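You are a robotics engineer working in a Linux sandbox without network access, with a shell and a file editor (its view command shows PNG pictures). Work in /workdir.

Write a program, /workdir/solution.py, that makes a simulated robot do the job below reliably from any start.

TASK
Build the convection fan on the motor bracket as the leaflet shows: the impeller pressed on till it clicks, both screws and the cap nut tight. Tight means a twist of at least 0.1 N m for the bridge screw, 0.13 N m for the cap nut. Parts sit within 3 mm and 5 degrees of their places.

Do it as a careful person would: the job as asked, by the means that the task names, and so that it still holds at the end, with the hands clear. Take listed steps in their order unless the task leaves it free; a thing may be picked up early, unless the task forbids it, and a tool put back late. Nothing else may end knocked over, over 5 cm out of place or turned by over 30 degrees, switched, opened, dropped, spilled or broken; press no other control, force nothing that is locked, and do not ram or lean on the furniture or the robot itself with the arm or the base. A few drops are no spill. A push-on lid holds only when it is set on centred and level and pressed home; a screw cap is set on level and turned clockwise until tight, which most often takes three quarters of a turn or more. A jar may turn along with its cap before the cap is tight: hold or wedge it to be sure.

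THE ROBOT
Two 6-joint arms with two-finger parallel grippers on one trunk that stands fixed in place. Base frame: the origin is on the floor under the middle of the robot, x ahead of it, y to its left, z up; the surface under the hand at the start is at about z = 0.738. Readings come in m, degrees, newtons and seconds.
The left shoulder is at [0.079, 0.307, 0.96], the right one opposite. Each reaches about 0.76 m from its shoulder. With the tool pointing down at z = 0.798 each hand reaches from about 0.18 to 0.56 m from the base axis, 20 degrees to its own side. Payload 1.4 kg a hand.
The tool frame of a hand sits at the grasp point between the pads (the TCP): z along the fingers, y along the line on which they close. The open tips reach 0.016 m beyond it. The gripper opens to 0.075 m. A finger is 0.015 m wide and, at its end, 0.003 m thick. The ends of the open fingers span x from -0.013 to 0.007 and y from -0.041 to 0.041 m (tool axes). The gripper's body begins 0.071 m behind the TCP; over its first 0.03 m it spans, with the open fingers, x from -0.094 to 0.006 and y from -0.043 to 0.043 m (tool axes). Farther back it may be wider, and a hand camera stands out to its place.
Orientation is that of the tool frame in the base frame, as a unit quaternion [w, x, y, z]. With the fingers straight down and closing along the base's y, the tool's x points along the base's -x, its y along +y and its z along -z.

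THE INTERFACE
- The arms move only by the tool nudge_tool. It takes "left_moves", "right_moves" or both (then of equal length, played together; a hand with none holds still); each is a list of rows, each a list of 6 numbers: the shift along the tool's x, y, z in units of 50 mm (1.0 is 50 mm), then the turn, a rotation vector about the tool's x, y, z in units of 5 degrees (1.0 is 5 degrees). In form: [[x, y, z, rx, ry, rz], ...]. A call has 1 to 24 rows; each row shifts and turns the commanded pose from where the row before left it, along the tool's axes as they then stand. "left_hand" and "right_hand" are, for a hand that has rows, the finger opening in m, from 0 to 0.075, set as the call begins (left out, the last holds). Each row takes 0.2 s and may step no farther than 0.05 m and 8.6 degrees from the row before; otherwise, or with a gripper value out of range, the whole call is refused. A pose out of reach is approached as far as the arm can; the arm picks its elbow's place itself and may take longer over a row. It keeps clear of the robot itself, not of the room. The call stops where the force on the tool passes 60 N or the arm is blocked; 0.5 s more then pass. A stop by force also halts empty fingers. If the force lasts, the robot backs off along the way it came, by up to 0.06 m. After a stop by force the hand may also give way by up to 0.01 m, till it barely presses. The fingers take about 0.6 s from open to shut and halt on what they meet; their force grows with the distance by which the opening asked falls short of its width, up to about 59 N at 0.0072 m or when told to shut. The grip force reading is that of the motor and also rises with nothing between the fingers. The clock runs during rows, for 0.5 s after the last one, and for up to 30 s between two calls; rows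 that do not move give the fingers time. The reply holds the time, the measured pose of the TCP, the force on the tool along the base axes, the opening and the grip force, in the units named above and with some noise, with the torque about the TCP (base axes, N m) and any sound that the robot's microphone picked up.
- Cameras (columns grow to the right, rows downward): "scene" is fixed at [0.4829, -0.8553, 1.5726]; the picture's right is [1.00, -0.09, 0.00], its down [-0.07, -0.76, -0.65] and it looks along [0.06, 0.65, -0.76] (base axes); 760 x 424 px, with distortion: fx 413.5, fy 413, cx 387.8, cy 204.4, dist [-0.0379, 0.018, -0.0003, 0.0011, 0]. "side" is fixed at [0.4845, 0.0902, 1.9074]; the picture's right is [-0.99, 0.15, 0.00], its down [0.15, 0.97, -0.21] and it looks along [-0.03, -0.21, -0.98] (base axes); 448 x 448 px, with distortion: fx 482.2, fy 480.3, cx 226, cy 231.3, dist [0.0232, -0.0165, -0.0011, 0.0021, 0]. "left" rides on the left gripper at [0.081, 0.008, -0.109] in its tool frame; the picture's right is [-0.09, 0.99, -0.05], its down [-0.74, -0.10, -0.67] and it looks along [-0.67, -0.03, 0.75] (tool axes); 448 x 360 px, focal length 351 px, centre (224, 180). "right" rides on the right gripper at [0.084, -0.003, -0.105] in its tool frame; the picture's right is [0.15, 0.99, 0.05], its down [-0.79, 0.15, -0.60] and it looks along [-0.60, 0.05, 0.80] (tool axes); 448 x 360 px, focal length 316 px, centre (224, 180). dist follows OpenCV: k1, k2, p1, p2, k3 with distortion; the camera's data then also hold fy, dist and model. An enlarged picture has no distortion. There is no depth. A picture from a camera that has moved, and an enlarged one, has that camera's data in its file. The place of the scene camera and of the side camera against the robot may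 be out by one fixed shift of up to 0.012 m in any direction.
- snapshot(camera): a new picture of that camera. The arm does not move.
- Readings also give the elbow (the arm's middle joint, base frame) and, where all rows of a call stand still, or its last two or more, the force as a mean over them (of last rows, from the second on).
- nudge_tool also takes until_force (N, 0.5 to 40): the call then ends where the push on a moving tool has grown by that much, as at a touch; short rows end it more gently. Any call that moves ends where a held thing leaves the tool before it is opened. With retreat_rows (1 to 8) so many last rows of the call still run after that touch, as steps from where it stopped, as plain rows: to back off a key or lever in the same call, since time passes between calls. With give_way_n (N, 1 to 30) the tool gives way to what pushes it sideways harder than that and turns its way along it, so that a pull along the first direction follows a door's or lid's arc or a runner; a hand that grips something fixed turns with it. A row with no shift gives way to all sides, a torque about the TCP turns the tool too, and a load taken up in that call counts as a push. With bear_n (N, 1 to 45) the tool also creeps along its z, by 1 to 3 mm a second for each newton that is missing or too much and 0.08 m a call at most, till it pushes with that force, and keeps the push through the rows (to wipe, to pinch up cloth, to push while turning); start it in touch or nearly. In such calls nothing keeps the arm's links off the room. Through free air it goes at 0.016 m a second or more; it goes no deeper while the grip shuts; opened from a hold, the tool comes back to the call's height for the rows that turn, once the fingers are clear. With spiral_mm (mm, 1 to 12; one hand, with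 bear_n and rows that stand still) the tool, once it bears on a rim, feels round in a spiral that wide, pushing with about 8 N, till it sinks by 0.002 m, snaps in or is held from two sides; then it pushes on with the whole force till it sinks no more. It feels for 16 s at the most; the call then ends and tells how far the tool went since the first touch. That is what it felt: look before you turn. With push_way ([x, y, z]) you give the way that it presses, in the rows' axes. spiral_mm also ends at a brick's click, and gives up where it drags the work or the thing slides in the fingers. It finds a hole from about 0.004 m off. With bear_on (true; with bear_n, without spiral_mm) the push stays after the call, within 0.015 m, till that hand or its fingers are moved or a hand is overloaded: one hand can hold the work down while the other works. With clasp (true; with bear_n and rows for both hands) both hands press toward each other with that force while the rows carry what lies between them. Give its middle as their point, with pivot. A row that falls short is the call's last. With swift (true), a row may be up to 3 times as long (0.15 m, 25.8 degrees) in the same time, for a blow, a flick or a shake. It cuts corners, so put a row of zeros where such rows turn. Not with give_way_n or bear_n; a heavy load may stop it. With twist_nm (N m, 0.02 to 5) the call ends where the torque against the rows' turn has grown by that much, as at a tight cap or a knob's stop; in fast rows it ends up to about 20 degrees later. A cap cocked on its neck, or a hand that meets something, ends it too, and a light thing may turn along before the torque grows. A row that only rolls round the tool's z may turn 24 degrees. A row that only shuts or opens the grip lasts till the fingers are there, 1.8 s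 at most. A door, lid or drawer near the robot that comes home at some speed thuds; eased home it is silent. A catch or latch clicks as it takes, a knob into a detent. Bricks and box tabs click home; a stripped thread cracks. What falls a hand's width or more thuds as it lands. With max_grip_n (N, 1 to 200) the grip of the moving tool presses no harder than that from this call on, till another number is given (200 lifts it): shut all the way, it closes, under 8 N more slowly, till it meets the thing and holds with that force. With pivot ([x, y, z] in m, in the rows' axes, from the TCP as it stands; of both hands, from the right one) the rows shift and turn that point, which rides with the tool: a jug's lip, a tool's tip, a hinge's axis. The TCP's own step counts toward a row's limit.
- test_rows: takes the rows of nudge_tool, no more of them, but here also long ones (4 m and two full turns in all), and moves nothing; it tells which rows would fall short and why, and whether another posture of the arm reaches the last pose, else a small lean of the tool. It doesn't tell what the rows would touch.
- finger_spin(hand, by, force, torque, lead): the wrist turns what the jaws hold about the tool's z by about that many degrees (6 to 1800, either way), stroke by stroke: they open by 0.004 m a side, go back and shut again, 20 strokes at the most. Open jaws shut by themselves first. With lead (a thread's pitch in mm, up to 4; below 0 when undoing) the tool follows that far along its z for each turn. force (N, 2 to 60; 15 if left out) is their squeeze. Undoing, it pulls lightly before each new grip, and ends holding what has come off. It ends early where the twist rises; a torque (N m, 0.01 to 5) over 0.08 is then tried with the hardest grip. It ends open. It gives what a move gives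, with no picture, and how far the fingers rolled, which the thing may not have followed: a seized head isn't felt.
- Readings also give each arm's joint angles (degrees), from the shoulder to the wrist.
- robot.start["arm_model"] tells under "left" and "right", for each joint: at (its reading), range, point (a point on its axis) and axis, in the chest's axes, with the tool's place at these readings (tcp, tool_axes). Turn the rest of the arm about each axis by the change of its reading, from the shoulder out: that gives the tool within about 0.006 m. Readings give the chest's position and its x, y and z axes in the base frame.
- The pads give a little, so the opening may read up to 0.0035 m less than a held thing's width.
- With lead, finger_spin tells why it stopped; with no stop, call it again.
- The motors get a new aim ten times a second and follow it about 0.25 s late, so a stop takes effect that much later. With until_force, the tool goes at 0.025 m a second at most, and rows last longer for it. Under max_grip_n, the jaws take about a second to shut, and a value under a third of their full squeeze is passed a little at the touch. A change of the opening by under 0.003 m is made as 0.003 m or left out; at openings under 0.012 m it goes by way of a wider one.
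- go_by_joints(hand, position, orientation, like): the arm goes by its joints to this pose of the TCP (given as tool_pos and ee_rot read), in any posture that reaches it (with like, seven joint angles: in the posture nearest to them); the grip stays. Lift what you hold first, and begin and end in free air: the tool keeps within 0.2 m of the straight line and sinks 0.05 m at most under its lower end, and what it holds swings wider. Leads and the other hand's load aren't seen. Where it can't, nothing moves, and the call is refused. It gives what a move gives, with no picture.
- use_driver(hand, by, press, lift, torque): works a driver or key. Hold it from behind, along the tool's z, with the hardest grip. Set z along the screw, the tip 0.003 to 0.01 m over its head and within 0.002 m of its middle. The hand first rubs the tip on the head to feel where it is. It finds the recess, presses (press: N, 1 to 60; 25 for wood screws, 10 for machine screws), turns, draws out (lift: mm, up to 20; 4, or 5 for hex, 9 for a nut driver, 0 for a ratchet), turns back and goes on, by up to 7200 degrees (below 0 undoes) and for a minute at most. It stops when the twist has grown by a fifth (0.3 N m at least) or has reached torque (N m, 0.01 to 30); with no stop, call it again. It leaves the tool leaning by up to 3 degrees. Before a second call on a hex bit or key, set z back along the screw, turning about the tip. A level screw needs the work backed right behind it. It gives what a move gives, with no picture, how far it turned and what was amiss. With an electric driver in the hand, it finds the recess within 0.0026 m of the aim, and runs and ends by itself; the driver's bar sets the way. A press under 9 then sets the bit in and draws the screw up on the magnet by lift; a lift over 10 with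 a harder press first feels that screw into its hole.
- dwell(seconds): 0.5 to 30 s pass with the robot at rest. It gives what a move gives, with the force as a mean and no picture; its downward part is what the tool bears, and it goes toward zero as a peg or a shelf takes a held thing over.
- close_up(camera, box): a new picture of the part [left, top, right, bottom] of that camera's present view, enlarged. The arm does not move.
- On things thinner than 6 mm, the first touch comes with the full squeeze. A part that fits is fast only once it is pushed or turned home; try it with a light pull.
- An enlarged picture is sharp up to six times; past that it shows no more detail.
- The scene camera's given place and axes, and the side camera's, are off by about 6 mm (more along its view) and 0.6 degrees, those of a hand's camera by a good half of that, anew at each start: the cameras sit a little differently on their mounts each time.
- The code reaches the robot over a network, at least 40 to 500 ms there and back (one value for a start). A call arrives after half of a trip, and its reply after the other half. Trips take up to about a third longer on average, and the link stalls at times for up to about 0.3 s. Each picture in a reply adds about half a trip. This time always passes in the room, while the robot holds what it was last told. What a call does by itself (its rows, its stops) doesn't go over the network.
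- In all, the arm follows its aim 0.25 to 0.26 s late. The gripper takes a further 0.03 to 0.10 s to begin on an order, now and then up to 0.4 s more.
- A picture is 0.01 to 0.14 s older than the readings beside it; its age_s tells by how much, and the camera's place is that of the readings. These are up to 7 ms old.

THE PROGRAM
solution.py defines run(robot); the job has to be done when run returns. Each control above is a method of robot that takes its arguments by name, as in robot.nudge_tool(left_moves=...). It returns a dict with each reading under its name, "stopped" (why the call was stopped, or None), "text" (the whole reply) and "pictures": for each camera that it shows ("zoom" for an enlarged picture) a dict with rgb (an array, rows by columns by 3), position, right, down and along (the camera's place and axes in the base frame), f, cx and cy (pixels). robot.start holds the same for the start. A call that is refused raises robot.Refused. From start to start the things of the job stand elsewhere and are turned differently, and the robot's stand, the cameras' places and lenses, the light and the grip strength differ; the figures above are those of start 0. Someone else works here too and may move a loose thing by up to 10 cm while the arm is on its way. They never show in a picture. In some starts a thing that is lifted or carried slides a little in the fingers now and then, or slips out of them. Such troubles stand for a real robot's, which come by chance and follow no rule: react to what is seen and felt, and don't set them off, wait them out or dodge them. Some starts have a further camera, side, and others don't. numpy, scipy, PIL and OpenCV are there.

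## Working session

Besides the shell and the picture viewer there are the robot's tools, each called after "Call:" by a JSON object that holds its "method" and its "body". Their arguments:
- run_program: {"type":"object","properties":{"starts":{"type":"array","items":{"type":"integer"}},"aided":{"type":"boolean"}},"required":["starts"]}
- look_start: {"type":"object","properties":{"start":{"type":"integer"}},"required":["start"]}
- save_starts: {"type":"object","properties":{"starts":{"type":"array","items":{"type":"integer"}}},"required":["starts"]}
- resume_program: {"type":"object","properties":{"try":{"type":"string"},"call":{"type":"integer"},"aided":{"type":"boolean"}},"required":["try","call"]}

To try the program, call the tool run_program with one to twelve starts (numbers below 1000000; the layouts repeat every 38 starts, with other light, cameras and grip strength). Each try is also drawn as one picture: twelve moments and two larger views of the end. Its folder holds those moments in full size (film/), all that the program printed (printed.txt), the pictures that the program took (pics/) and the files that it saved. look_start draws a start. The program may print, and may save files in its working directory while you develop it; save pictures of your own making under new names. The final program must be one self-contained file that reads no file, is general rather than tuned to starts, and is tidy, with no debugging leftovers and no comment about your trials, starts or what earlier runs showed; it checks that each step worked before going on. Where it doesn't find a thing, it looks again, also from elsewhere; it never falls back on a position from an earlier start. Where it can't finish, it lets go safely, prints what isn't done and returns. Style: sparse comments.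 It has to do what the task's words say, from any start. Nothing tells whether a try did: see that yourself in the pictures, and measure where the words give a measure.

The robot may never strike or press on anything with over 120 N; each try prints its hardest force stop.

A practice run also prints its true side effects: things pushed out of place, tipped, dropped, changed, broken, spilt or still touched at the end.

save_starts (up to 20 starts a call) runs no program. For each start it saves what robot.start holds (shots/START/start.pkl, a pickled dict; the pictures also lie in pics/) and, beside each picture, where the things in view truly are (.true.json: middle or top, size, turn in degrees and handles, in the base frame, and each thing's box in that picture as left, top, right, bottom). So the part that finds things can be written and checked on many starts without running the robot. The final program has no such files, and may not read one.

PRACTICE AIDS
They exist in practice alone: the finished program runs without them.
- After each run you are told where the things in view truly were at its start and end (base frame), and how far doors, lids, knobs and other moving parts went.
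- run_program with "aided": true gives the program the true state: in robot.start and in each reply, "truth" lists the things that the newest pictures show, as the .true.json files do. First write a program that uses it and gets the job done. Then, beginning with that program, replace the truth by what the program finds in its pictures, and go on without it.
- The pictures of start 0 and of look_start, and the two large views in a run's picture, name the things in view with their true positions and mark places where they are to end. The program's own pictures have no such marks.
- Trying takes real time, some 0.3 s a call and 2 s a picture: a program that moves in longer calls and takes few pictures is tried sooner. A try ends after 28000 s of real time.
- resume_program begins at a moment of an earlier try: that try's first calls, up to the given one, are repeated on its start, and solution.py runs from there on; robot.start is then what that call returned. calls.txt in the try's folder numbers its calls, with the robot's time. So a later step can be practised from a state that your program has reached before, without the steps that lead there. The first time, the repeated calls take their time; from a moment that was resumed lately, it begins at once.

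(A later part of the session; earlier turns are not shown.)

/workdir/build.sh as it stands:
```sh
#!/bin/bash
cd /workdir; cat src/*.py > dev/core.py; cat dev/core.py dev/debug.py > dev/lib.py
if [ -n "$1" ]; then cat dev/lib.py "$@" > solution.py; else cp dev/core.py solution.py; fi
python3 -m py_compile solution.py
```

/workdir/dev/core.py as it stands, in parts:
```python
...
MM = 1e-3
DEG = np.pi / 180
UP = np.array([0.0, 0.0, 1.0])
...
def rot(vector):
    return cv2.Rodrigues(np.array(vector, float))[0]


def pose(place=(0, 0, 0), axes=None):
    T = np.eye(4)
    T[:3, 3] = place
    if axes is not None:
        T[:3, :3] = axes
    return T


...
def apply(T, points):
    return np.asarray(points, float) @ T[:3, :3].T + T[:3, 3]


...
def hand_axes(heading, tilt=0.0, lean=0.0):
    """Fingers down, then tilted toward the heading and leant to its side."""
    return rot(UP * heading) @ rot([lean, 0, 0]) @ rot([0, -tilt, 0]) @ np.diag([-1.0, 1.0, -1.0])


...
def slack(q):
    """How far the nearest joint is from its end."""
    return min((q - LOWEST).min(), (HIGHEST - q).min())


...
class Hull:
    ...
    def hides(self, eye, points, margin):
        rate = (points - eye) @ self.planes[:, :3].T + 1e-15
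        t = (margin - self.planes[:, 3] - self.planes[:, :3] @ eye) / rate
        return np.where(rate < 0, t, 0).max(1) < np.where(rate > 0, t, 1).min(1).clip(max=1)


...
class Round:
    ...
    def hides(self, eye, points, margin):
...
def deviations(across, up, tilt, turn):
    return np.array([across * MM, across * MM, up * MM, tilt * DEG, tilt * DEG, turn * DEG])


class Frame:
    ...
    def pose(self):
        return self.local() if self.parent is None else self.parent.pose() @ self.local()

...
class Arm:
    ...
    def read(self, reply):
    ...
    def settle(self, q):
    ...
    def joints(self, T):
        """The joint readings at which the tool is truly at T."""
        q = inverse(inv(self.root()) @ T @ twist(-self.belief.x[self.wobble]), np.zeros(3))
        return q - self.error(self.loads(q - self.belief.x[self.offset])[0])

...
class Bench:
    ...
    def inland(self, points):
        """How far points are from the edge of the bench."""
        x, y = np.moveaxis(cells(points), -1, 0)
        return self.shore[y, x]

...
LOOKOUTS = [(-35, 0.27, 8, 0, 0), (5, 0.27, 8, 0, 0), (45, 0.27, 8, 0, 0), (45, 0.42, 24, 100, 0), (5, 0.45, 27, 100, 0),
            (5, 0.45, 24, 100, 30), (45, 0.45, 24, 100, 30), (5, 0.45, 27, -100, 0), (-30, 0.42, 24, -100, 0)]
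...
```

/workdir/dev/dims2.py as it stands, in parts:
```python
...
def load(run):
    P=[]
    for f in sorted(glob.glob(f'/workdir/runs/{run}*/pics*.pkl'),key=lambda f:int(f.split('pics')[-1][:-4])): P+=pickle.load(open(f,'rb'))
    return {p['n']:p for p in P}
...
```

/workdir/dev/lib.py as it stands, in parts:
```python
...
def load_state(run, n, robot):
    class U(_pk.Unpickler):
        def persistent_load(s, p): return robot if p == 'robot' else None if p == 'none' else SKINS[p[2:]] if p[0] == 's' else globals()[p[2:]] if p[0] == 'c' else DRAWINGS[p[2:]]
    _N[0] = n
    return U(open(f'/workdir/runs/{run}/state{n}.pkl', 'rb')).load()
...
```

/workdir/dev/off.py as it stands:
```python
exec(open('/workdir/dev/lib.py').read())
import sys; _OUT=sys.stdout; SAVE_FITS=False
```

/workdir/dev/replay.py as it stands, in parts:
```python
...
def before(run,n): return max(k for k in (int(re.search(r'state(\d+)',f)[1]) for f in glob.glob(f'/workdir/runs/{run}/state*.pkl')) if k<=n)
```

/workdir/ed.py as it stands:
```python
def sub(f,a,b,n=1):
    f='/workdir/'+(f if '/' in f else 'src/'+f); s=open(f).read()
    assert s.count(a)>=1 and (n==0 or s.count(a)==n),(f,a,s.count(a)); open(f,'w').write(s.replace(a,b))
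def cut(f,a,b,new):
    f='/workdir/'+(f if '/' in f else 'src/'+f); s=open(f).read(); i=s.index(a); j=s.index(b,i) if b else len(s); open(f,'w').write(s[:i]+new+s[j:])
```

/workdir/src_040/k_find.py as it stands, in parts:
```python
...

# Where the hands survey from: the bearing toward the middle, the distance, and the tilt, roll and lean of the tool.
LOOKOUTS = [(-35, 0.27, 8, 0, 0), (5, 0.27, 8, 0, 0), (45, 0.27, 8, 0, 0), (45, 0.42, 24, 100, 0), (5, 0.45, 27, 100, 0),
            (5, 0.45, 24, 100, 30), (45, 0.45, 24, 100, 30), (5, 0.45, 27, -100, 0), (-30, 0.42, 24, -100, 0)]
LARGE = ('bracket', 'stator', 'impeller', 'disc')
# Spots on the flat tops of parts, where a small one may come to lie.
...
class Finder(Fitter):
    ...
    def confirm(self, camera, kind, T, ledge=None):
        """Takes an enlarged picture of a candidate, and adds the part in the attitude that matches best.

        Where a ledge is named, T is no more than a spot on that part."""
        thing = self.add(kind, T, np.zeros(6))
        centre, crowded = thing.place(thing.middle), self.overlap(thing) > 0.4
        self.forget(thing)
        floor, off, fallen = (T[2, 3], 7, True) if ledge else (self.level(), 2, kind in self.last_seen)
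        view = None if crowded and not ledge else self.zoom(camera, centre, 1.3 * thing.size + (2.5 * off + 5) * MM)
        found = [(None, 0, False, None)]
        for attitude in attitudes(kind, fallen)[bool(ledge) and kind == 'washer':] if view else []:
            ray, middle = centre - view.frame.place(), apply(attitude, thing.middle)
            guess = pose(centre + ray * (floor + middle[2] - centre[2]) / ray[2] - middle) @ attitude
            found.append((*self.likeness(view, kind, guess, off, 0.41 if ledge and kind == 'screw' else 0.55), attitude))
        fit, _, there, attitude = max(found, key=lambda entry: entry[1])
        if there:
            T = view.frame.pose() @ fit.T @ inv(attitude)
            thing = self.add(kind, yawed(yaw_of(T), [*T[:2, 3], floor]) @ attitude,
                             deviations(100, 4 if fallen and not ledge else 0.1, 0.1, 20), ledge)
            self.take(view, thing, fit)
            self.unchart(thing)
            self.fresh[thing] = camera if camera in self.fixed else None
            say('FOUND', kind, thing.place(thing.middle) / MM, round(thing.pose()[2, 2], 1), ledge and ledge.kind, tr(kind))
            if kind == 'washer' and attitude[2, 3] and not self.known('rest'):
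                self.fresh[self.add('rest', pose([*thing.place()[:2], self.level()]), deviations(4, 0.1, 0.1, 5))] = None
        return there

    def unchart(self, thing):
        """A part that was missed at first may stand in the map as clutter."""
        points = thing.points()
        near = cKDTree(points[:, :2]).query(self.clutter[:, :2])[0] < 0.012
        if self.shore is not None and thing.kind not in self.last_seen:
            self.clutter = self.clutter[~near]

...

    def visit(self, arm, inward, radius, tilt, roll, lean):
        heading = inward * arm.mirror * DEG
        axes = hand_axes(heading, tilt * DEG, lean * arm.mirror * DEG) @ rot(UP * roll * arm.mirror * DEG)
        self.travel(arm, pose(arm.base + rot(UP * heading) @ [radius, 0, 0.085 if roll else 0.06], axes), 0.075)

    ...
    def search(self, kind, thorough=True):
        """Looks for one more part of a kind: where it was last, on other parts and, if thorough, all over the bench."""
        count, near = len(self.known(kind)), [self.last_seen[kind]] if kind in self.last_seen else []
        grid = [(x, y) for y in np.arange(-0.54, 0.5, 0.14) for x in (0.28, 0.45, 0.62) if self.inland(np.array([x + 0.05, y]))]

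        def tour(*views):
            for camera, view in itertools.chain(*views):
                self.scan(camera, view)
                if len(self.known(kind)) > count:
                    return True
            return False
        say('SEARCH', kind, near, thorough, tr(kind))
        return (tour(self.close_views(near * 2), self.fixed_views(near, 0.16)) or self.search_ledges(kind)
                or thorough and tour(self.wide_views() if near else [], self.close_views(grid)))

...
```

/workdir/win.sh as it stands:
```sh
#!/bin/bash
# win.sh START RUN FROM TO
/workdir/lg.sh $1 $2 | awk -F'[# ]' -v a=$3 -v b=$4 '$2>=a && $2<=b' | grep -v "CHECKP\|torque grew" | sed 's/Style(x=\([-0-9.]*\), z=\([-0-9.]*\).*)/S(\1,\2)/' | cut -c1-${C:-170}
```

```bash
cd /workdir && cat src/g_world.py | sed -n 1,134p; cat > /tmp/t21.py <<'E'
exec(open('/workdir/dev/replay.py').read())
import json
P=[]
for f in glob.glob('/workdir/shots/*/start.pkl'):
    s=_pk.load(open(f,'rb')); n=f.split('/')[-2]
    m=s['arm_model']['left']; print(n,np.round(m['point'][0],3),[ (round(s['pictures'][c]['f']),s['pictures'][c]['rgb'].shape[:2]) for c in ('left','right')],'side' in s['pictures'])
E
python3 /tmp/t21.py | head -24
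```

```text
# ---------------------------------------------------------------- the bench

CELL, CORNER = 4 * MM, np.array([0.16, -0.8])


def cells(points):
    return ((points[..., :2] - CORNER) / CELL).round().clip(0, [199, 399]).astype(np.int32)


class Bench:
    """The cameras, the arms and the things, and the ways to measure where they are."""

    def __init__(self, robot):
        self.robot, self.belief, self.things = robot, Belief(), []
        self.top = Frame(self.belief, None, pose(UP * 0.738), deviations(0, 8, 0.05, 0))
        self.arms = [Arm(robot, side, self.belief) for side in ('left', 'right')]
        self.arms[1].partner, self.arms[0].partner = self.arms
        self.lenses = robot.start['pictures']
        self.cameras = {arm.side: arm.camera for arm in self.arms}
        self.clutter = np.array(list(itertools.product(np.arange(0.5, 0.8, 0.01), np.arange(-0.7, 0.7, 0.01), [0.98])))
        self.shore, self.failed, self.eyes, self.greens = None, [], [], {name: [] for name in self.lenses}
        self.fixed = [name for name in self.lenses if name not in self.cameras]
        for name in self.fixed:
            self.cameras[name] = Frame(self.belief, None, camera_pose(self.lenses[name]), deviations(8, 11, 0.6, 0.6))

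    def level(self):
        return self.top.place()[2]

    def inland(self, points):
        """How far points are from the edge of the bench."""
        x, y = np.moveaxis(cells(points), -1, 0)
        return self.shore[y, x]

    def add(self, kind, T, errors, support=None):
        support = support or self.top
        thing = Thing(kind, self.belief, support, inv(support.pose()) @ T, np.zeros(6))
        thing.loosen(thing.doubt(errors, pivot=thing.middle * [1, 1, thing.kind == 'screw']))
        self.things.append(thing)
        return thing

    def forget(self, thing):
        self.things.remove(thing)
        if thing.own[-1] == len(self.belief.x) - 1:
            self.belief.x, self.belief.P = self.belief.x[:-6], self.belief.P[:-6, :-6]

    def shoot(self, camera, box=None):
        if box is None:
            picture = self.robot.snapshot(camera=camera)['pictures'][camera]
        else:
            picture = self.robot.close_up(camera=camera, box=[int(round(b)) for b in box])['pictures']['zoom']
        for arm in self.arms:
            if arm.side == camera:
                axes = (camera_pose(picture) @ inv(arm.mount))[:3, :3]
                arm.q = inverse(pose(picture['position'] - axes @ arm.mount[:3, 3], axes), arm.base)
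        return View(picture, self.cameras[camera], self.greens[camera])

    def zoom(self, camera, point, radius):
        """An enlarged picture of a ball round the point, or None if that is out of sight."""
        lens = self.lenses[camera]
        size, p = np.array(np.shape(lens['rgb'])[1::-1]), apply(inv(self.cameras[camera].pose()), point)
        u = p[:2] / max(p[2], 1e-3)
        u = u * (1 + lens.get('dist', [0])[0] * min(u @ u, 1)) * lens['f'] + [lens['cx'], lens['cy']]
        span = radius / max(p[2], 1e-3) * lens['f']
        if p[2] < 0.03 or (abs(u - size / 2) > size / 2 + 0.7 * span).any():
            return None
        half = size / 2 * np.clip(2 * span / size.min(), 1 / 6, 1)
        if half[0] > 0.45 * size[0]:
            return self.shoot(camera)
        u = np.clip(u, half, size - half)
        return self.shoot(camera, np.concatenate([u - half, u + half]))

    def hider(self, view, *ignored):
        """A test for whether points in the camera's frame are hidden by the hands or by other things."""
        C = view.frame.pose()
        others = [(thing, inv(thing.pose()) @ C) for thing in self.things if thing not in ignored]

        def hidden(points):
            out = np.zeros(len(points), bool)
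            rays = points / norm(points, axis=1)[:, None]
            for thing, T in others:
                middle = apply(inv(T), thing.middle)
                if (middle @ middle - (rays @ middle) ** 2).min() < (thing.size + 2 * MM) ** 2:
                    out |= covered(thing.shapes, T[:3, 3], apply(T, points - rays * 0.8 * MM), 0.3 * MM)
            for arm in self.arms:
                out |= arm.hides(C[:3, 3], apply(C, points), arm.camera is view.frame)
            return out
        return hidden

    def take(self, view, frame, fit):
        slots = sorted(set(view.frame.slots()) ^ set(frame.slots()))
        self.belief.learn(lambda: untwist(inv(view.frame.pose() @ fit.T) @ frame.pose()), slots, fit.info, fit.pull)

    def compare(self, view, thing, doubt=0, turn=0, riders=()):
        T, spread_ = self.belief.relation(view.frame, thing)
        if T[2, 3] < 0.03:
            return None
        guesses = []
        for M in thing.turns(turn):
            R = np.kron(np.eye(2), M[:3, :3])
            guesses.append((T @ M, R.T @ spread_ @ R + doubt))
        shapes = [Placed(shape, rider.local()) for rider in riders for shape in rider.shapes
                  if rider.kind in KEYED or isinstance(shape, Round)]
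        return match(view, thing.shapes + shapes, guesses, self.hider(view, thing, *riders))

    def measure(self, view, thing, doubt=None, least=0.45, turn=0, astray=None, riders=()):
        """Looks for a thing at its expected place, or shifted and turned, and learns from it. Tells if it is there.

        An arm that is named as astray may be farther off than usual, too. Riders count as parts of the thing."""
        if view is None:
            return False
        fit = self.compare(view, thing, riders=riders)
        if doubt is not None and (fit is None or fit.score < 0.8 or fit.strain > 20):
            kept = self.belief.P.copy()
            if astray:
                self.belief.fade(astray.wobble, 1, np.diag(3 * WOBBLE) ** 2)
            shifted = self.compare(view, thing, doubt, turn, riders)
            if shifted and shifted.good(least) and not (fit and fit.good(shifted.score - 0.07) and fit.strain < 25):
                say('shifted', thing.kind, bool(astray))
                thing.loosen(doubt)
                thing.T, fit = inv(thing.parent.pose()) @ view.frame.pose() @ shifted.expected, shifted
            else:
                self.belief.P = kept
        if fit and fit.good(least):
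            self.take(view, thing, fit)
            return True
        return False

    def measure_fingers(self, arm, view):
        guess = self.belief.relation(view.frame, arm)
        fit = match(view, finger_lines(arm.width), [guess], lambda points: np.zeros(len(points), bool))
        if fit and fit.score > 0.5:
            self.take(view, arm, fit)


3 [ 0.06  0.3  -0.04] [(376, (360, 448)), (379, (360, 448))] True
8 [ 0.06  0.3  -0.04] [(362, (360, 448)), (368, (360, 448))] True
5 [ 0.06  0.3  -0.04] [(310, (360, 448)), (319, (360, 448))] True
17 [ 0.06  0.3  -0.04] [(304, (360, 448)), (332, (360, 448))] True
9 [ 0.06  0.3  -0.04] [(336, (360, 448)), (362, (360, 448))] True
2 [ 0.06  0.3  -0.04] [(306, (360, 448)), (380, (360, 448))] True
11 [ 0.06  0.3  -0.04] [(355, (360, 448)), (353, (360, 448))] True
13 [ 0.06  0.3  -0.04] [(356, (360, 448)), (375, (360, 448))] True
6 [ 0.06  0.3  -0.04] [(318, (360, 448)), (310, (360, 448))] True
14 [ 0.06  0.3  -0.04] [(307, (360, 448)), (316, (360, 448))] True
19 [ 0.06  0.3  -0.04] [(349, (360, 448)), (382, (360, 448))] True
7 [ 0.06  0.3  -0.04] [(376, (360, 448)), (344, (360, 448))] True
0 [ 0.06  0.3  -0.04] [(351, (360, 448)), (316, (360, 448))] True
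10 [ 0.06  0.3  -0.04] [(355, (360, 448)), (318, (360, 448))] True
18 [ 0.06  0.3  -0.04] [(329, (360, 448)), (308, (360, 448))] True
15 [ 0.06  0.3  -0.04] [(343, (360, 448)), (325, (360, 448))] True
12 [ 0.06  0.3  -0.04] [(376, (360, 448)), (344, (360, 448))] True
16 [ 0.06  0.3  -0.04] [(383, (360, 448)), (362, (360, 448))] True
4 [ 0.06  0.3  -0.04] [(344, (360, 448)), (350, (360, 448))] True
1 [ 0.06  0.3  -0.04] [(328, (360, 448)), (345, (360, 448))] True
```

```bash
cd /workdir && for d in runs/040_start*; do echo -n "$d $(ls $d/pics/000_*.png | wc -l); "; done; echo; cat det.sh; cat > /tmp/t21.py <<'E'
exec(open('/workdir/dev/replay.py').read())
run='040_start39'
B=load_state(run,before(run,1200),None)
xs,ys=np.arange(0.2,0.75,0.01),np.arange(-0.62,0.63,0.01)
G=np.array([(x,y,0.745) for x in xs for y in ys])
def tool(arm,inward,radius,tilt,roll,lean):
    heading = inward * arm.mirror * DEG
    axes = hand_axes(heading, tilt * DEG, lean * arm.mirror * DEG) @ rot(UP * roll * arm.mirror * DEG)
    return pose(arm.base + rot(UP * heading) @ [radius, 0, 0.085 if roll else 0.06], axes)
def cover(arm,stop):
    T=tool(arm,*stop); q=arm.joints(T)
    if slack(q)<6*DEG: return None
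    arm.settle(q); arm.width=0.075
    C=arm.camera.pose(); p=apply(inv(C),G)
    ins=(abs(p[:,:2])+0.02<p[:,2:]*np.array([224,180])/383).all(1)&(p[:,2]<0.62)
    return ins&~arm.hides(C[:3,3],G,True)
def both(stop):
    c=[cover(a,stop) for a in B.arms]
    return None if any(x is None for x in c) else sum(x.astype(int) for x in c)
def show(N):
    for r in N.reshape(len(xs),-1)[::3]: print(''.join(str(min(v,9)) for v in r))
N=sum(both(s) if both(s) is not None else print('unreach',s) or 0 for s in LOOKOUTS); show(N)
opts={s:both(s) for s in itertools.product((-45,-30,-15,5,25,45),(0.2,0.27,0.34),(-25,-12,0,10),(-100,-60,0,60,100),(-30,0,30))}
opts={s:c for s,c in opts.items() if c is not None}
for k in range(3):
    r=sorted(opts,key=lambda s:(0.4**(N+opts[s])).sum())
    print([(s,round((0.4**(N+opts[s])).sum())) for s in r[:5]],(0.4**N).sum()); N=N+opts[r[0]]
    if k<2: show(N)
E
python3 /tmp/t21.py
```

```text
runs/040_start12 4; runs/040_start13 4; runs/040_start16 4; runs/040_start19 4; runs/040_start38 4; runs/040_start39 4; runs/040_start48 4; runs/040_start49 4; runs/040_start5 4; runs/040_start52 4; runs/040_start6 4; runs/040_start7 4; 
cd /workdir; ./build.sh; export OMP_NUM_THREADS=1 OPENBLAS_NUM_THREADS=1; python3 dev/det.py 0 2 4 5 > /tmp/a 2>&1 & python3 dev/det.py 6 7 9 12 > /tmp/b 2>&1; wait; cat /tmp/a /tmp/b
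python3 -c "
import cv2,numpy as np; cv2.imwrite('pics/m.png',np.vstack([cv2.imread('/tmp/m0.png'),cv2.imread('/tmp/m6.png')]))"
00000000000000000000000000000000000000001111111122111111111111111111111111111111111111111111110000000000000000000000000000000
00000000000000000000000000000000011111111111112222222222211111122222111111111111111111111111111111111111000000000000000011111
00000000000000000000000001111111111111111111222222222222222233332223333222111111111111111111111111111110000000000001111111111
11111000000000000000000000000000000000000011112222222232223344444444444333221111111111111111111111111000000000011111111111111
11111111110000000000000000000000000000001122222222333323333345555555544433333100000000000000000000000000000111111111111111111
11111111111112211111111111111111111112322222223333334345544544333444455555556555221111000000000000000011111111222221111111111
11111111111122222222111111111112222112222233333455666666688776444444555666677776654332111122232222333333333322222322111111111
11111111111122222222222221111232222344444445555668877778888887776777766666667778777644444443212223333333444433332222211111111
11111111111222222245555433222211234445555555558877667888888899988988899888777888776555444221112333333444444443222222221111111
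22221111111222222344455554444445223444455556666898888899999999999999999997788887666666665444444444455544444433222222222111111
22222222223332223444444555555666555456667788887789999999988899999999999988899976666656555545544555555555443333322222222211112
22222222233333444555555555566665566556667777888999999999998788999999999888899877776656666666444455555554433333323333333332222
22222222233334334555555446777776665555666667799999889999988888899999999999998777666667777765554454455555554444443333333333222
22222222333343344555655667777776665555566667789999987787788888888899999998887666666666777766666644445555544434444333333333322
22222223334333444454556667777766665555555777777788675568887666787777889998987766666666777666666654444455544443444433333333322
22222223343333444344555566677766655555566677777665556565565555666677779988987777666666676666666554554445444444444433333333332
01112233322223333334444455556655544456666667666665555644444444556666666667667777776666666666666554455444344444444443333333333
00011122222222222222333344444444433355555444566665444433333333455666655667666666777766566665555544334443333344444444333332222
00000222222222222222333444444333224444332222334433323333333434445553333466666666555665445554444443112212222222333344322222111
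[((-30, 0.2, 10, 0, 0), 1110), ((-45, 0.2, 10, 0, 0), 1133), ((-15, 0.2, 10, 0, 0), 1194), ((45, 0.27, 10, 0, 0), 1310), ((-30, 0.27, 10, 0, 0), 1311)] 1492.5188805017601
00000000000000000000000000000000000000001111111122111111111111111111111111111111111111111111110000000000000000000001111111000
00000000000000000000000000000000011111111111112222222222211111122222111111111111111111111111111111111111000000111111111122222
11111111100000000000000001111111111111111111222222222222222233332223333222111111111111111111111111111110011111111112222222222
22222111111111110000000000000000000000000011112222222232223344444444444333221111111111111111111111112111111111122222222222222
22222222221111111111110000000000000000001122222222333323333345555555544433333100000000000000001111111111111222222222222222222
22222222222223322222222222221111111112322222223333334345544544333444455555556555221111000111111111111122222222333332222222222
22222222222233333333222222222223332112222233333455666666688776444444555666677776654332122233343333444444444433333433222222222
22222222222233333333333332222343333455544445555668877778888887776777766666667778777644455554323334444444555544443333322222221
22222222222333333356666544333322345556655555558877667888888899988988899888777888776555445332223444444555555554333333332222222
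33332222222333333455566665555556334555455556666898888899999999999999999997788887666666666555555555566655555544333333333222222
33333333334443334555554566666777666567667788887789999999988899999999999988899976666656555656655666666666554444433333333322223
33333333344444555666655566677776677667667777888999999999998788999999999888899877776656666777555566556665544444434444444443333
33333333344445445666555447888887776666666667799999889999988888899999999999998777666667777876665565455666665555554444444444333
22333333444454455665655668888887776666566667789999987787788888888899999998887666666666777777777754445566655545555444444444433
22222223345444555554556667888877776666555777777788675568887666787777889998987766666666777677777754444456655554555544444443322
22222223343333445344555566688877766666566677777665556565565555666677779988987777666666676677777554554446555555555533333333332
01112233322223333334444455557766655567666667666665555644444444556666666667667777776666666667776554455444455544444443333333333
00011122222222222222333344444555544466555444566665444433333333455666655667666666777766566666655544334443333344444444333332222
00000222222222222222333444444333224455332222334433323333333434445553333466666666555665445555444443112212222222333344322222111
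[((45, 0.27, 10, 0, 0), 932), ((45, 0.2, 10, 0, 0), 940), ((-45, 0.2, 10, 0, 0), 941), ((-30, 0.2, 10, 0, 0), 958), ((-15, 0.2, 10, 0, 0), 964)] 1110.41072562176
00000000000000000000000000000000000000002222222233222222222222221112222222222222222222222222220000000000000000000001111111000
00000000000000000000000000000000022222222222223333333333322222234443222222222222222222222222222222222222100000111111111122222
11111111100000000000000002222222222222222222333333333333333345554445554333222222222222222222222222222220011111111112222222222
22222111111111110000000000000000000000000011123333333343334566666666666554332222222222222222222222223111111111122222222222222
22222222221111111111110000000000000000001133333333444434555567777777766655544200000000000000001111111111111222222222222222222
22222222222223322222222222221111111113433333334444445467766766555666677777778766331111000111111111111122222222333332222222222
22222222222233333333222222222224443223333344444566788888899998666666777888899998865443122233343333444444444433333433222222222
22222222222233333333333332222344444566655556666779999999999999998999988888889999999755566664323334444444555544443333322222221
22222222222333333356666544333322356667766666669999889999999999999999999999999999987666556332223444444555555554333333332222222
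33332222222333333455566665555556334566566667777999999999999999999999999999999999777777666555555555566655555544333333333222222
33333333334443334555554566666777666567778899998899999999999999999999999999999997777756555656655666666666554444433333333322223
33333333344444555666655566677776677667667888999999999999999788999999999999999988886656666777555566556665544444434444444443333
33333333344445445666555447888887776666666668899999999999999888899999999999999887666667777876665565455666665555554444444444333
22333333444454455665655668888887776666566667789999998898899888999999999999998666666666777777777754445566655545555444444444433
22222223345444555554556667888877776666555777777789785569998767898888999999987766666666777677777754444456655554555544444443322
22222223343333445344555566688877766666566677777665556565576656777788889988987777666666676677777554554446555555555533333333332
01112233322223333334444455557766655567666667666665555644445545667777776667667777776666666667776554455444455544444443333333333
00011122222222222222333344444555544466555444566665444433333334566777755667666666777766566666655544334443333344444444333332222
00000222222222222222333444444333224455332222334433323333333445556663333466666666555665445555444443112212222222333344322222111
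[((-45, 0.2, 10, 0, 0), 762), ((-30, 0.2, 10, 0, 0), 780), ((-15, 0.2, 10, 0, 0), 795), ((45, 0.2, 10, 0, 0), 835), ((5, 0.2, 10, 0, 0), 842)] 931.7382080208897
```

```bash
cd /workdir && python3 - <<'E'
s=open('/tmp/t21.py').read()
s=s.replace("def tool(arm,inward,radius,tilt,roll,lean):","def tool(arm,inward,radius,tilt,roll,lean,h=None):").replace("0.085 if roll else 0.06]","h if h is not None else 0.085 if roll else 0.06]")
s=s.replace("itertools.product((-45,-30,-15,5,25,45),(0.2,0.27,0.34),(-25,-12,0,10),(-100,-60,0,60,100),(-30,0,30))","itertools.product((-45,-30,-15,5,25,45),(0.24,0.28,0.33),(-12,0,10),(-100,0,100),(-20,0,20),(-0.02,0.02,0.06))")
s=s.replace("for x in xs for y in ys])","for x in xs for y in ys]); W=np.exp(-(np.maximum(abs(G[:,1])-0.45,0)/0.08)**2)*(G[:,0]>0.215)")
s=s.replace("(0.4**(N+opts[s])).sum()","(W*0.4**(N+opts[s])).sum()").replace("(0.4**N).sum()","(W*0.4**N).sum()").replace("[::3]: print","[:24:3]: print")
open('/tmp/t21.py','w').write(s)
E
python3 /tmp/t21.py | tail -n +9
```

```text
[((25, 0.24, -12, 100, 0, -0.02), 500), ((-45, 0.24, 0, -100, 0, 0.02), 516), ((25, 0.24, 0, 100, 0, 0.02), 523), ((-45, 0.24, 0, -100, 0, -0.02), 525), ((-45, 0.24, -12, -100, 0, -0.02), 527)] 952.6705046989123
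11111111111111111111111111111111111111001111111122111111111111111111111111111111111222222222221111110000000000000000000000000
11111111111111111111111111111111122222211111112222222222211111122222111111111111112222222222222222222222111111111111111122211
11111111111111111111111112222222222222221111222222222222222233332223333222111111122222222222222222222221111111111112222222222
22222111111111111111111111111111111111111111112222222232223344444444444333221111222222222222222222222111111111122222222222211
22222222221111111111111111111111111111112232222222333323333345555555544433333101111111111111111111111111111222222222222222111
22222222222223322222222222222222222223433333223333334345544544333444455555556566332222111111111111111122222222333332222211111
22222222222233333333222222221112233223333344433455666666688776444444555666677776765443222222243333444444444433333433221111111
22222222222233333333333221111232333455555555555668877778888887776777766666667778777645555554212223444444555544443333211111111
[((45, 0.24, -12, 100, 0, -0.02), 296), ((-45, 0.24, -12, -100, 0, -0.02), 297), ((-45, 0.24, 0, -100, 0, 0.02), 301), ((-45, 0.24, 10, -100, 0, 0.06), 308), ((-45, 0.24, 0, -100, 0, -0.02), 308)] 500.1706824258447
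11111111111111111111111111111122222222112222211122111111111111111111111111122222222333333333321122221111110000000000000000000
11111111111111111111111222222222233333322222223322222222211111122222111112222222223333333333333332222222111111111111111122211
11111111111111112222222223333333333333332222333333222222222233332223333333222222233333333333333333333331111111111112222222222
22222111122222222222222222222222222222222222223333333232223344444444455444332222333333333333333333333222222221122222222222211
22333333332222222222222222222222222222223343333333444434333345555555545544444212222222222222222222222222222333333332222222111
33333333333334433333333333333333333334544433334444445455544544333444455566667677443333222222222222222233333333444443322211111
33333333333344444444333333332223344334433344544566777666688776444444555666688887765454333333354444555555555544444533221111111
33333333333344444444444332222343444555555556666779977778888887776777766666667889777645666665323334555555666655443333211111111
[((-45, 0.24, -12, -100, 0, -0.02), 195), ((25, 0.28, 0, 100, -20, 0.02), 195), ((25, 0.24, 10, 100, -20, 0.02), 197), ((25, 0.28, 0, 100, -20, -0.02), 197), ((-45, 0.24, 10, -100, 0, 0.06), 198)] 295.99082549540196
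```

```bash
cd /workdir && python3 - <<'E'
exec(open('/workdir/ed.py').read())
f='k_find'
cut(f,"# Where the hands survey from","LARGE = (",'''# Where the hands survey from: the bearing toward the middle, the distance, the height, and the tilt, roll and lean of the tool.
LOOKOUTS = [(-35, 270, 60, 8, 0, 0), (5, 270, 60, 8, 0, 0), (45, 270, 60, 8, 0, 0), (25, 240, 20, 0, 100, 0),
            (45, 420, 85, 24, 100, 0), (5, 450, 85, 27, 100, 0), (5, 450, 85, 24, 100, 30), (45, 450, 85, 24, 100, 30),
            (5, 450, 85, 27, -100, 0), (-30, 420, 85, 24, -100, 0), (-45, 240, 20, 0, -100, 0)]
''')
sub(f,"def visit(self, arm, inward, radius, tilt, roll, lean):","def visit(self, arm, inward, radius, height, tilt, roll, lean):")
sub(f,"@ [radius, 0, 0.085 if roll else 0.06], axes)","@ [radius, 0, height] * MM, axes)")
sub(f,"            self.unchart(thing)\n","")
sub(f,"deviations(4, 0.1, 0.1, 5))] = None\n","deviations(4, 0.1, 0.1, 5))] = None\n            self.unchart(self.things[-1])\n")
sub(f,"""        grid = [(x, y) for y in np.arange(-0.54, 0.5, 0.14) for x in (0.28, 0.45, 0.62) if self.inland(np.array([x + 0.05, y]))]
""","""        grid = np.array([(x, y) for y in np.arange(-0.54, 0.5, 0.14) for x in (0.28, 0.45, 0.62)])
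        grid = grid[self.inland(grid + [0.05, 0]) > 0] + np.random.default_rng(len(self.eyes)).uniform(-1, 1, 2) * [0.03, 0.07]
""")
E
cat ed.py; sed -n 1,8p src/k_find.py; grep -rn "visit\|LOOKOUTS" dev/*.py | grep -v "lib\|core" | cut -c1-150; ./win.sh 49 040 150 316 | grep -v "cand\|confirm" | cut -c1-190 | head -70
```

```text
def sub(f,a,b,n=1):
    f='/workdir/'+(f if '/' in f else 'src/'+f); s=open(f).read()
    assert s.count(a)>=1 and (n==0 or s.count(a)==n),(f,a,s.count(a)); open(f,'w').write(s.replace(a,b))
def cut(f,a,b,new):
    f='/workdir/'+(f if '/' in f else 'src/'+f); s=open(f).read(); i=s.index(a); j=s.index(b,i) if b else len(s); open(f,'w').write(s[:i]+new+s[j:])
# ---------------------------------------------------------------- finding things

# Where the hands survey from: the bearing toward the middle, the distance, and the tilt, roll and lean of the tool.
LOOKOUTS = [(-35, 0.27, 8, 0, 0), (5, 0.27, 8, 0, 0), (45, 0.27, 8, 0, 0), (45, 0.42, 24, 100, 0), (5, 0.45, 27, 100, 0),
            (5, 0.45, 24, 100, 30), (45, 0.45, 24, 100, 30), (5, 0.45, 27, -100, 0), (-30, 0.42, 24, -100, 0)]
LARGE = ('bracket', 'stator', 'impeller', 'disc')
# Spots on the flat tops of parts, where a small one may come to lie.
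LEDGES = {'bracket': list(itertools.product(range(-64, 65, 32), (-36, 0, 36), [7])),
dev/det.py:12:    B.park=lambda a:0; B.visit=lambda a,*st:R.goto(B,R.stops[12*(a.side=='right')+[0,1,2,3,4,7,8,10,11][LOOKOUTS.index(st)]])
dev/det.py:14:    S=B.survey(); B.robot=None; del B.park,B.visit
#151 pick miss [-0.7 0.08 -0.33]
#152 width 21.0 53.6 [([412, 81, 760], 3.0, 0)]
#153 SET DOWN bracket [357.4 17.77 729.02] 1.0 q [48.58 49.67 -6.61 36.62 0.14 -5.18]
#158 lower [ 0.37 -0.87 -0.89] [-0.2, 0.7, -4.1] [([355, 17, 760], 37.0, 0)]
#159 lower [-0.17 -0.35 -0.89] [-0.1, -0.7, -3.6] [([355, 17, 760], 37.0, 0)]
#163 site 0.45 [(0.45), inf] [0.36 0.02] 36.44 left False
#166 prepare stator [14.0, 14.0]
#166 DRAW stator left [-24. 90.] [-0. -0. -0.] [35. 0. 0.] 8.54 [([215, 376, 746], -55.0, 0)]
#176 TROUBLE the stator is not where it should be [([228, 434, 746], -54.0, 0)]
#178 SEARCH stator [array([0.22, 0.38, 0.74])] False [([228, 434, 746], -54.0, 0)]
#182 FOUND stator [232.27 440.95 744.07] 1.0 None [([228, 434, 746], -54.0, 0)]
#182 prepare screw [(0.25), (0.25)]
#182 prepare stator [14.0, 14.0]
#182 PLAN long spacer 0.57
#182 PICK long spacer [269.37 -35.92 729.15] right tilt 0.0 room 9.37 cost 0.00 S(0,11) q [52.94 39.34 15.8
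#190 pick miss [0.94 0.49 0.96]
#191 width 13.89 53.4 [([548, -27, 739], 114.0, 0), ([268, -38, 739], -107.0, 0)]
#192 MOUNT long spacer right short 0.0 q [ 48.61 51.73 -10.14 45.66 0.81 4.42]
#205 peck long spacer [-0.74 -1.01 -4.79] [0.3, -0.9, 1.1] T(-27,0,54 y-116 t1)
#206 stuck 36.20 [-1.04 0.53 43.28] [0.9, -0.4, 6.4] T(-26,-0,52 y-116 t0)
#213 slid 0.0 [-0.4 0.7 -0.63] [-0.2, 0.1, 2.2] T(-26,-0,7 y-115 t1)
#219 seated True [-26.05 -0.19 6.71] [-0.14 -0.09] T(-26,-0,7 y-115 t0)
#219 PLAN long spacer 1.49
#219 PICK long spacer [550.27 -25.77 729.41] right tilt 16.0 room 10.00 cost 0.50 S(0,11) q [ 30.22 76.02 -
#227 pick miss [ 1.03 -0.07 1.19]
#228 width 14.9 53.1 [([551, -25, 744], 114.0, 1), ([334, 1, 746], -115.0, 0)]
#229 MOUNT long spacer right short 0.0 q [48.12 46.91 -2.67 26.39 4.3 9.23]
#231 shifted long spacer False
#231 TROUBLE the long spacer has slid in the fingers []
#234 MOUNT long spacer right short 0.0 q [48.53 46.59 -1.24 25.8 4.62 9.44]
#236 shifted bracket True
#248 peck long spacer [-0.12 -0.35 -1.16] [-1.7, -1.3, 1.3] T(26,1,58 y120 t0)
#249 wiggled [ 1.55 0.58 -4.09] T(27,-1,54 y119 t1)
#254 slid 0.0 [-0.02 0.48 -0.67] [1.1, 0.8, 2.5] T(26,-1,7 y120 t0)
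#260 seated True [26.08 0.09 6.36] [-0.14 -0.01] T(26,-1,7 y120 t0)
#260 PLAN rotor 0.07
#260 PICK rotor [434.38 347.23 729.4 ] left tilt 0.0 room 10.00 cost 0.00 S(0,53) q [ 5.07 40.37 3.55 44.44 
#268 pick miss [-0.13 -0.02 0.24]
#269 width 7.4 53.6 [([432, 345, 791], -44.0, 1)]
#270 MOUNT rotor left short 0.0 q [-46.42 48.06 -13.47 53.34 -1.97 12.01]
#281 peck rotor [-1.25 0.57 -5.03] [-1.6, 1.1, -2.4] T(1,-1,13 y-96 t1)
#282 slid 0.0 [-0.59 -1.18 -0.47] [1.5, -2.7, 4.0] T(0,0,8 y-96 t0)
#288 seated True [0.03 0.1 7.09] [ 0.03 -0.06] T(0,0,8 y-96 t0)
#288 PLAN stator inf
#288 DRAW stator left [-16. 90.] [ 0. -63.63 -5. ] [-0. 35. 0.] 4.55 [([228, 434, 746], -54.0, 0)]
#294 draw [ 9.98 -75.78 15.82] [-0.4, 0.6, 0.7] [([228, 434, 746], -54.0, 0)]
#295 drawn [ -0.52 -48.69 17.58] [-1.1, -1.9, 1.7] [([229, 441, 746], -55.0, 0)]
#300 PLAN stator inf
#300 DRAW stator left [-8. 0.] [-0. 0. -0.] [ 17.5 -30.31 0. ] 19.01 [([229, 441, 746], -55.0, 0)]
#306 draw [ 9.71 -12.36 21.83] [0.2, -0.1, 2.3] [([229, 441, 746], -55.0, 0)]
#307 drawn [ 27.25 -33.54 21.36] [-0.6, 3.8, 4.7] [([240, 426, 746], -58.0, 0)]
#309 PLAN stator inf
#309 TROUBLE the stator cannot be taken where it lies []
#310 PLAN stator inf
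#310 TROUBLE the stator cannot be taken where it lies []
#311 PLAN stator inf
#311 TROUBLE the stator cannot be taken where it lies []
#312 PLAN stator inf
#312 TROUBLE the stator cannot be taken where it lies []
#313 PLAN stator inf
#313 TROUBLE the stator cannot be taken where it lies []
#314 PLAN stator inf
#314 TROUBLE the stator cannot be taken where it lies []
#314 GAVE UP the stator cannot be taken where it lies Traceback (most recent call last):
#316 AUDIT long sp 26,-1,7 t0; short s 13,-160,-0 t0; long sp -26,-0,7 t0; short s -52,81,-0 t0; rotor 0,0,8 t0; stator 138,396,0 t0; bush -70,-166,-0 t0; bridge -87,-104
#316 real 873.72 cpu 173.41 MB 236Traceback (most recent call last):
  File "<stdin>", line 3, in <module>
  File "<string>", line 5, in cut
FileNotFoundError: [Errno 2] No such file or directory: '/workdir/src/k_find'
```

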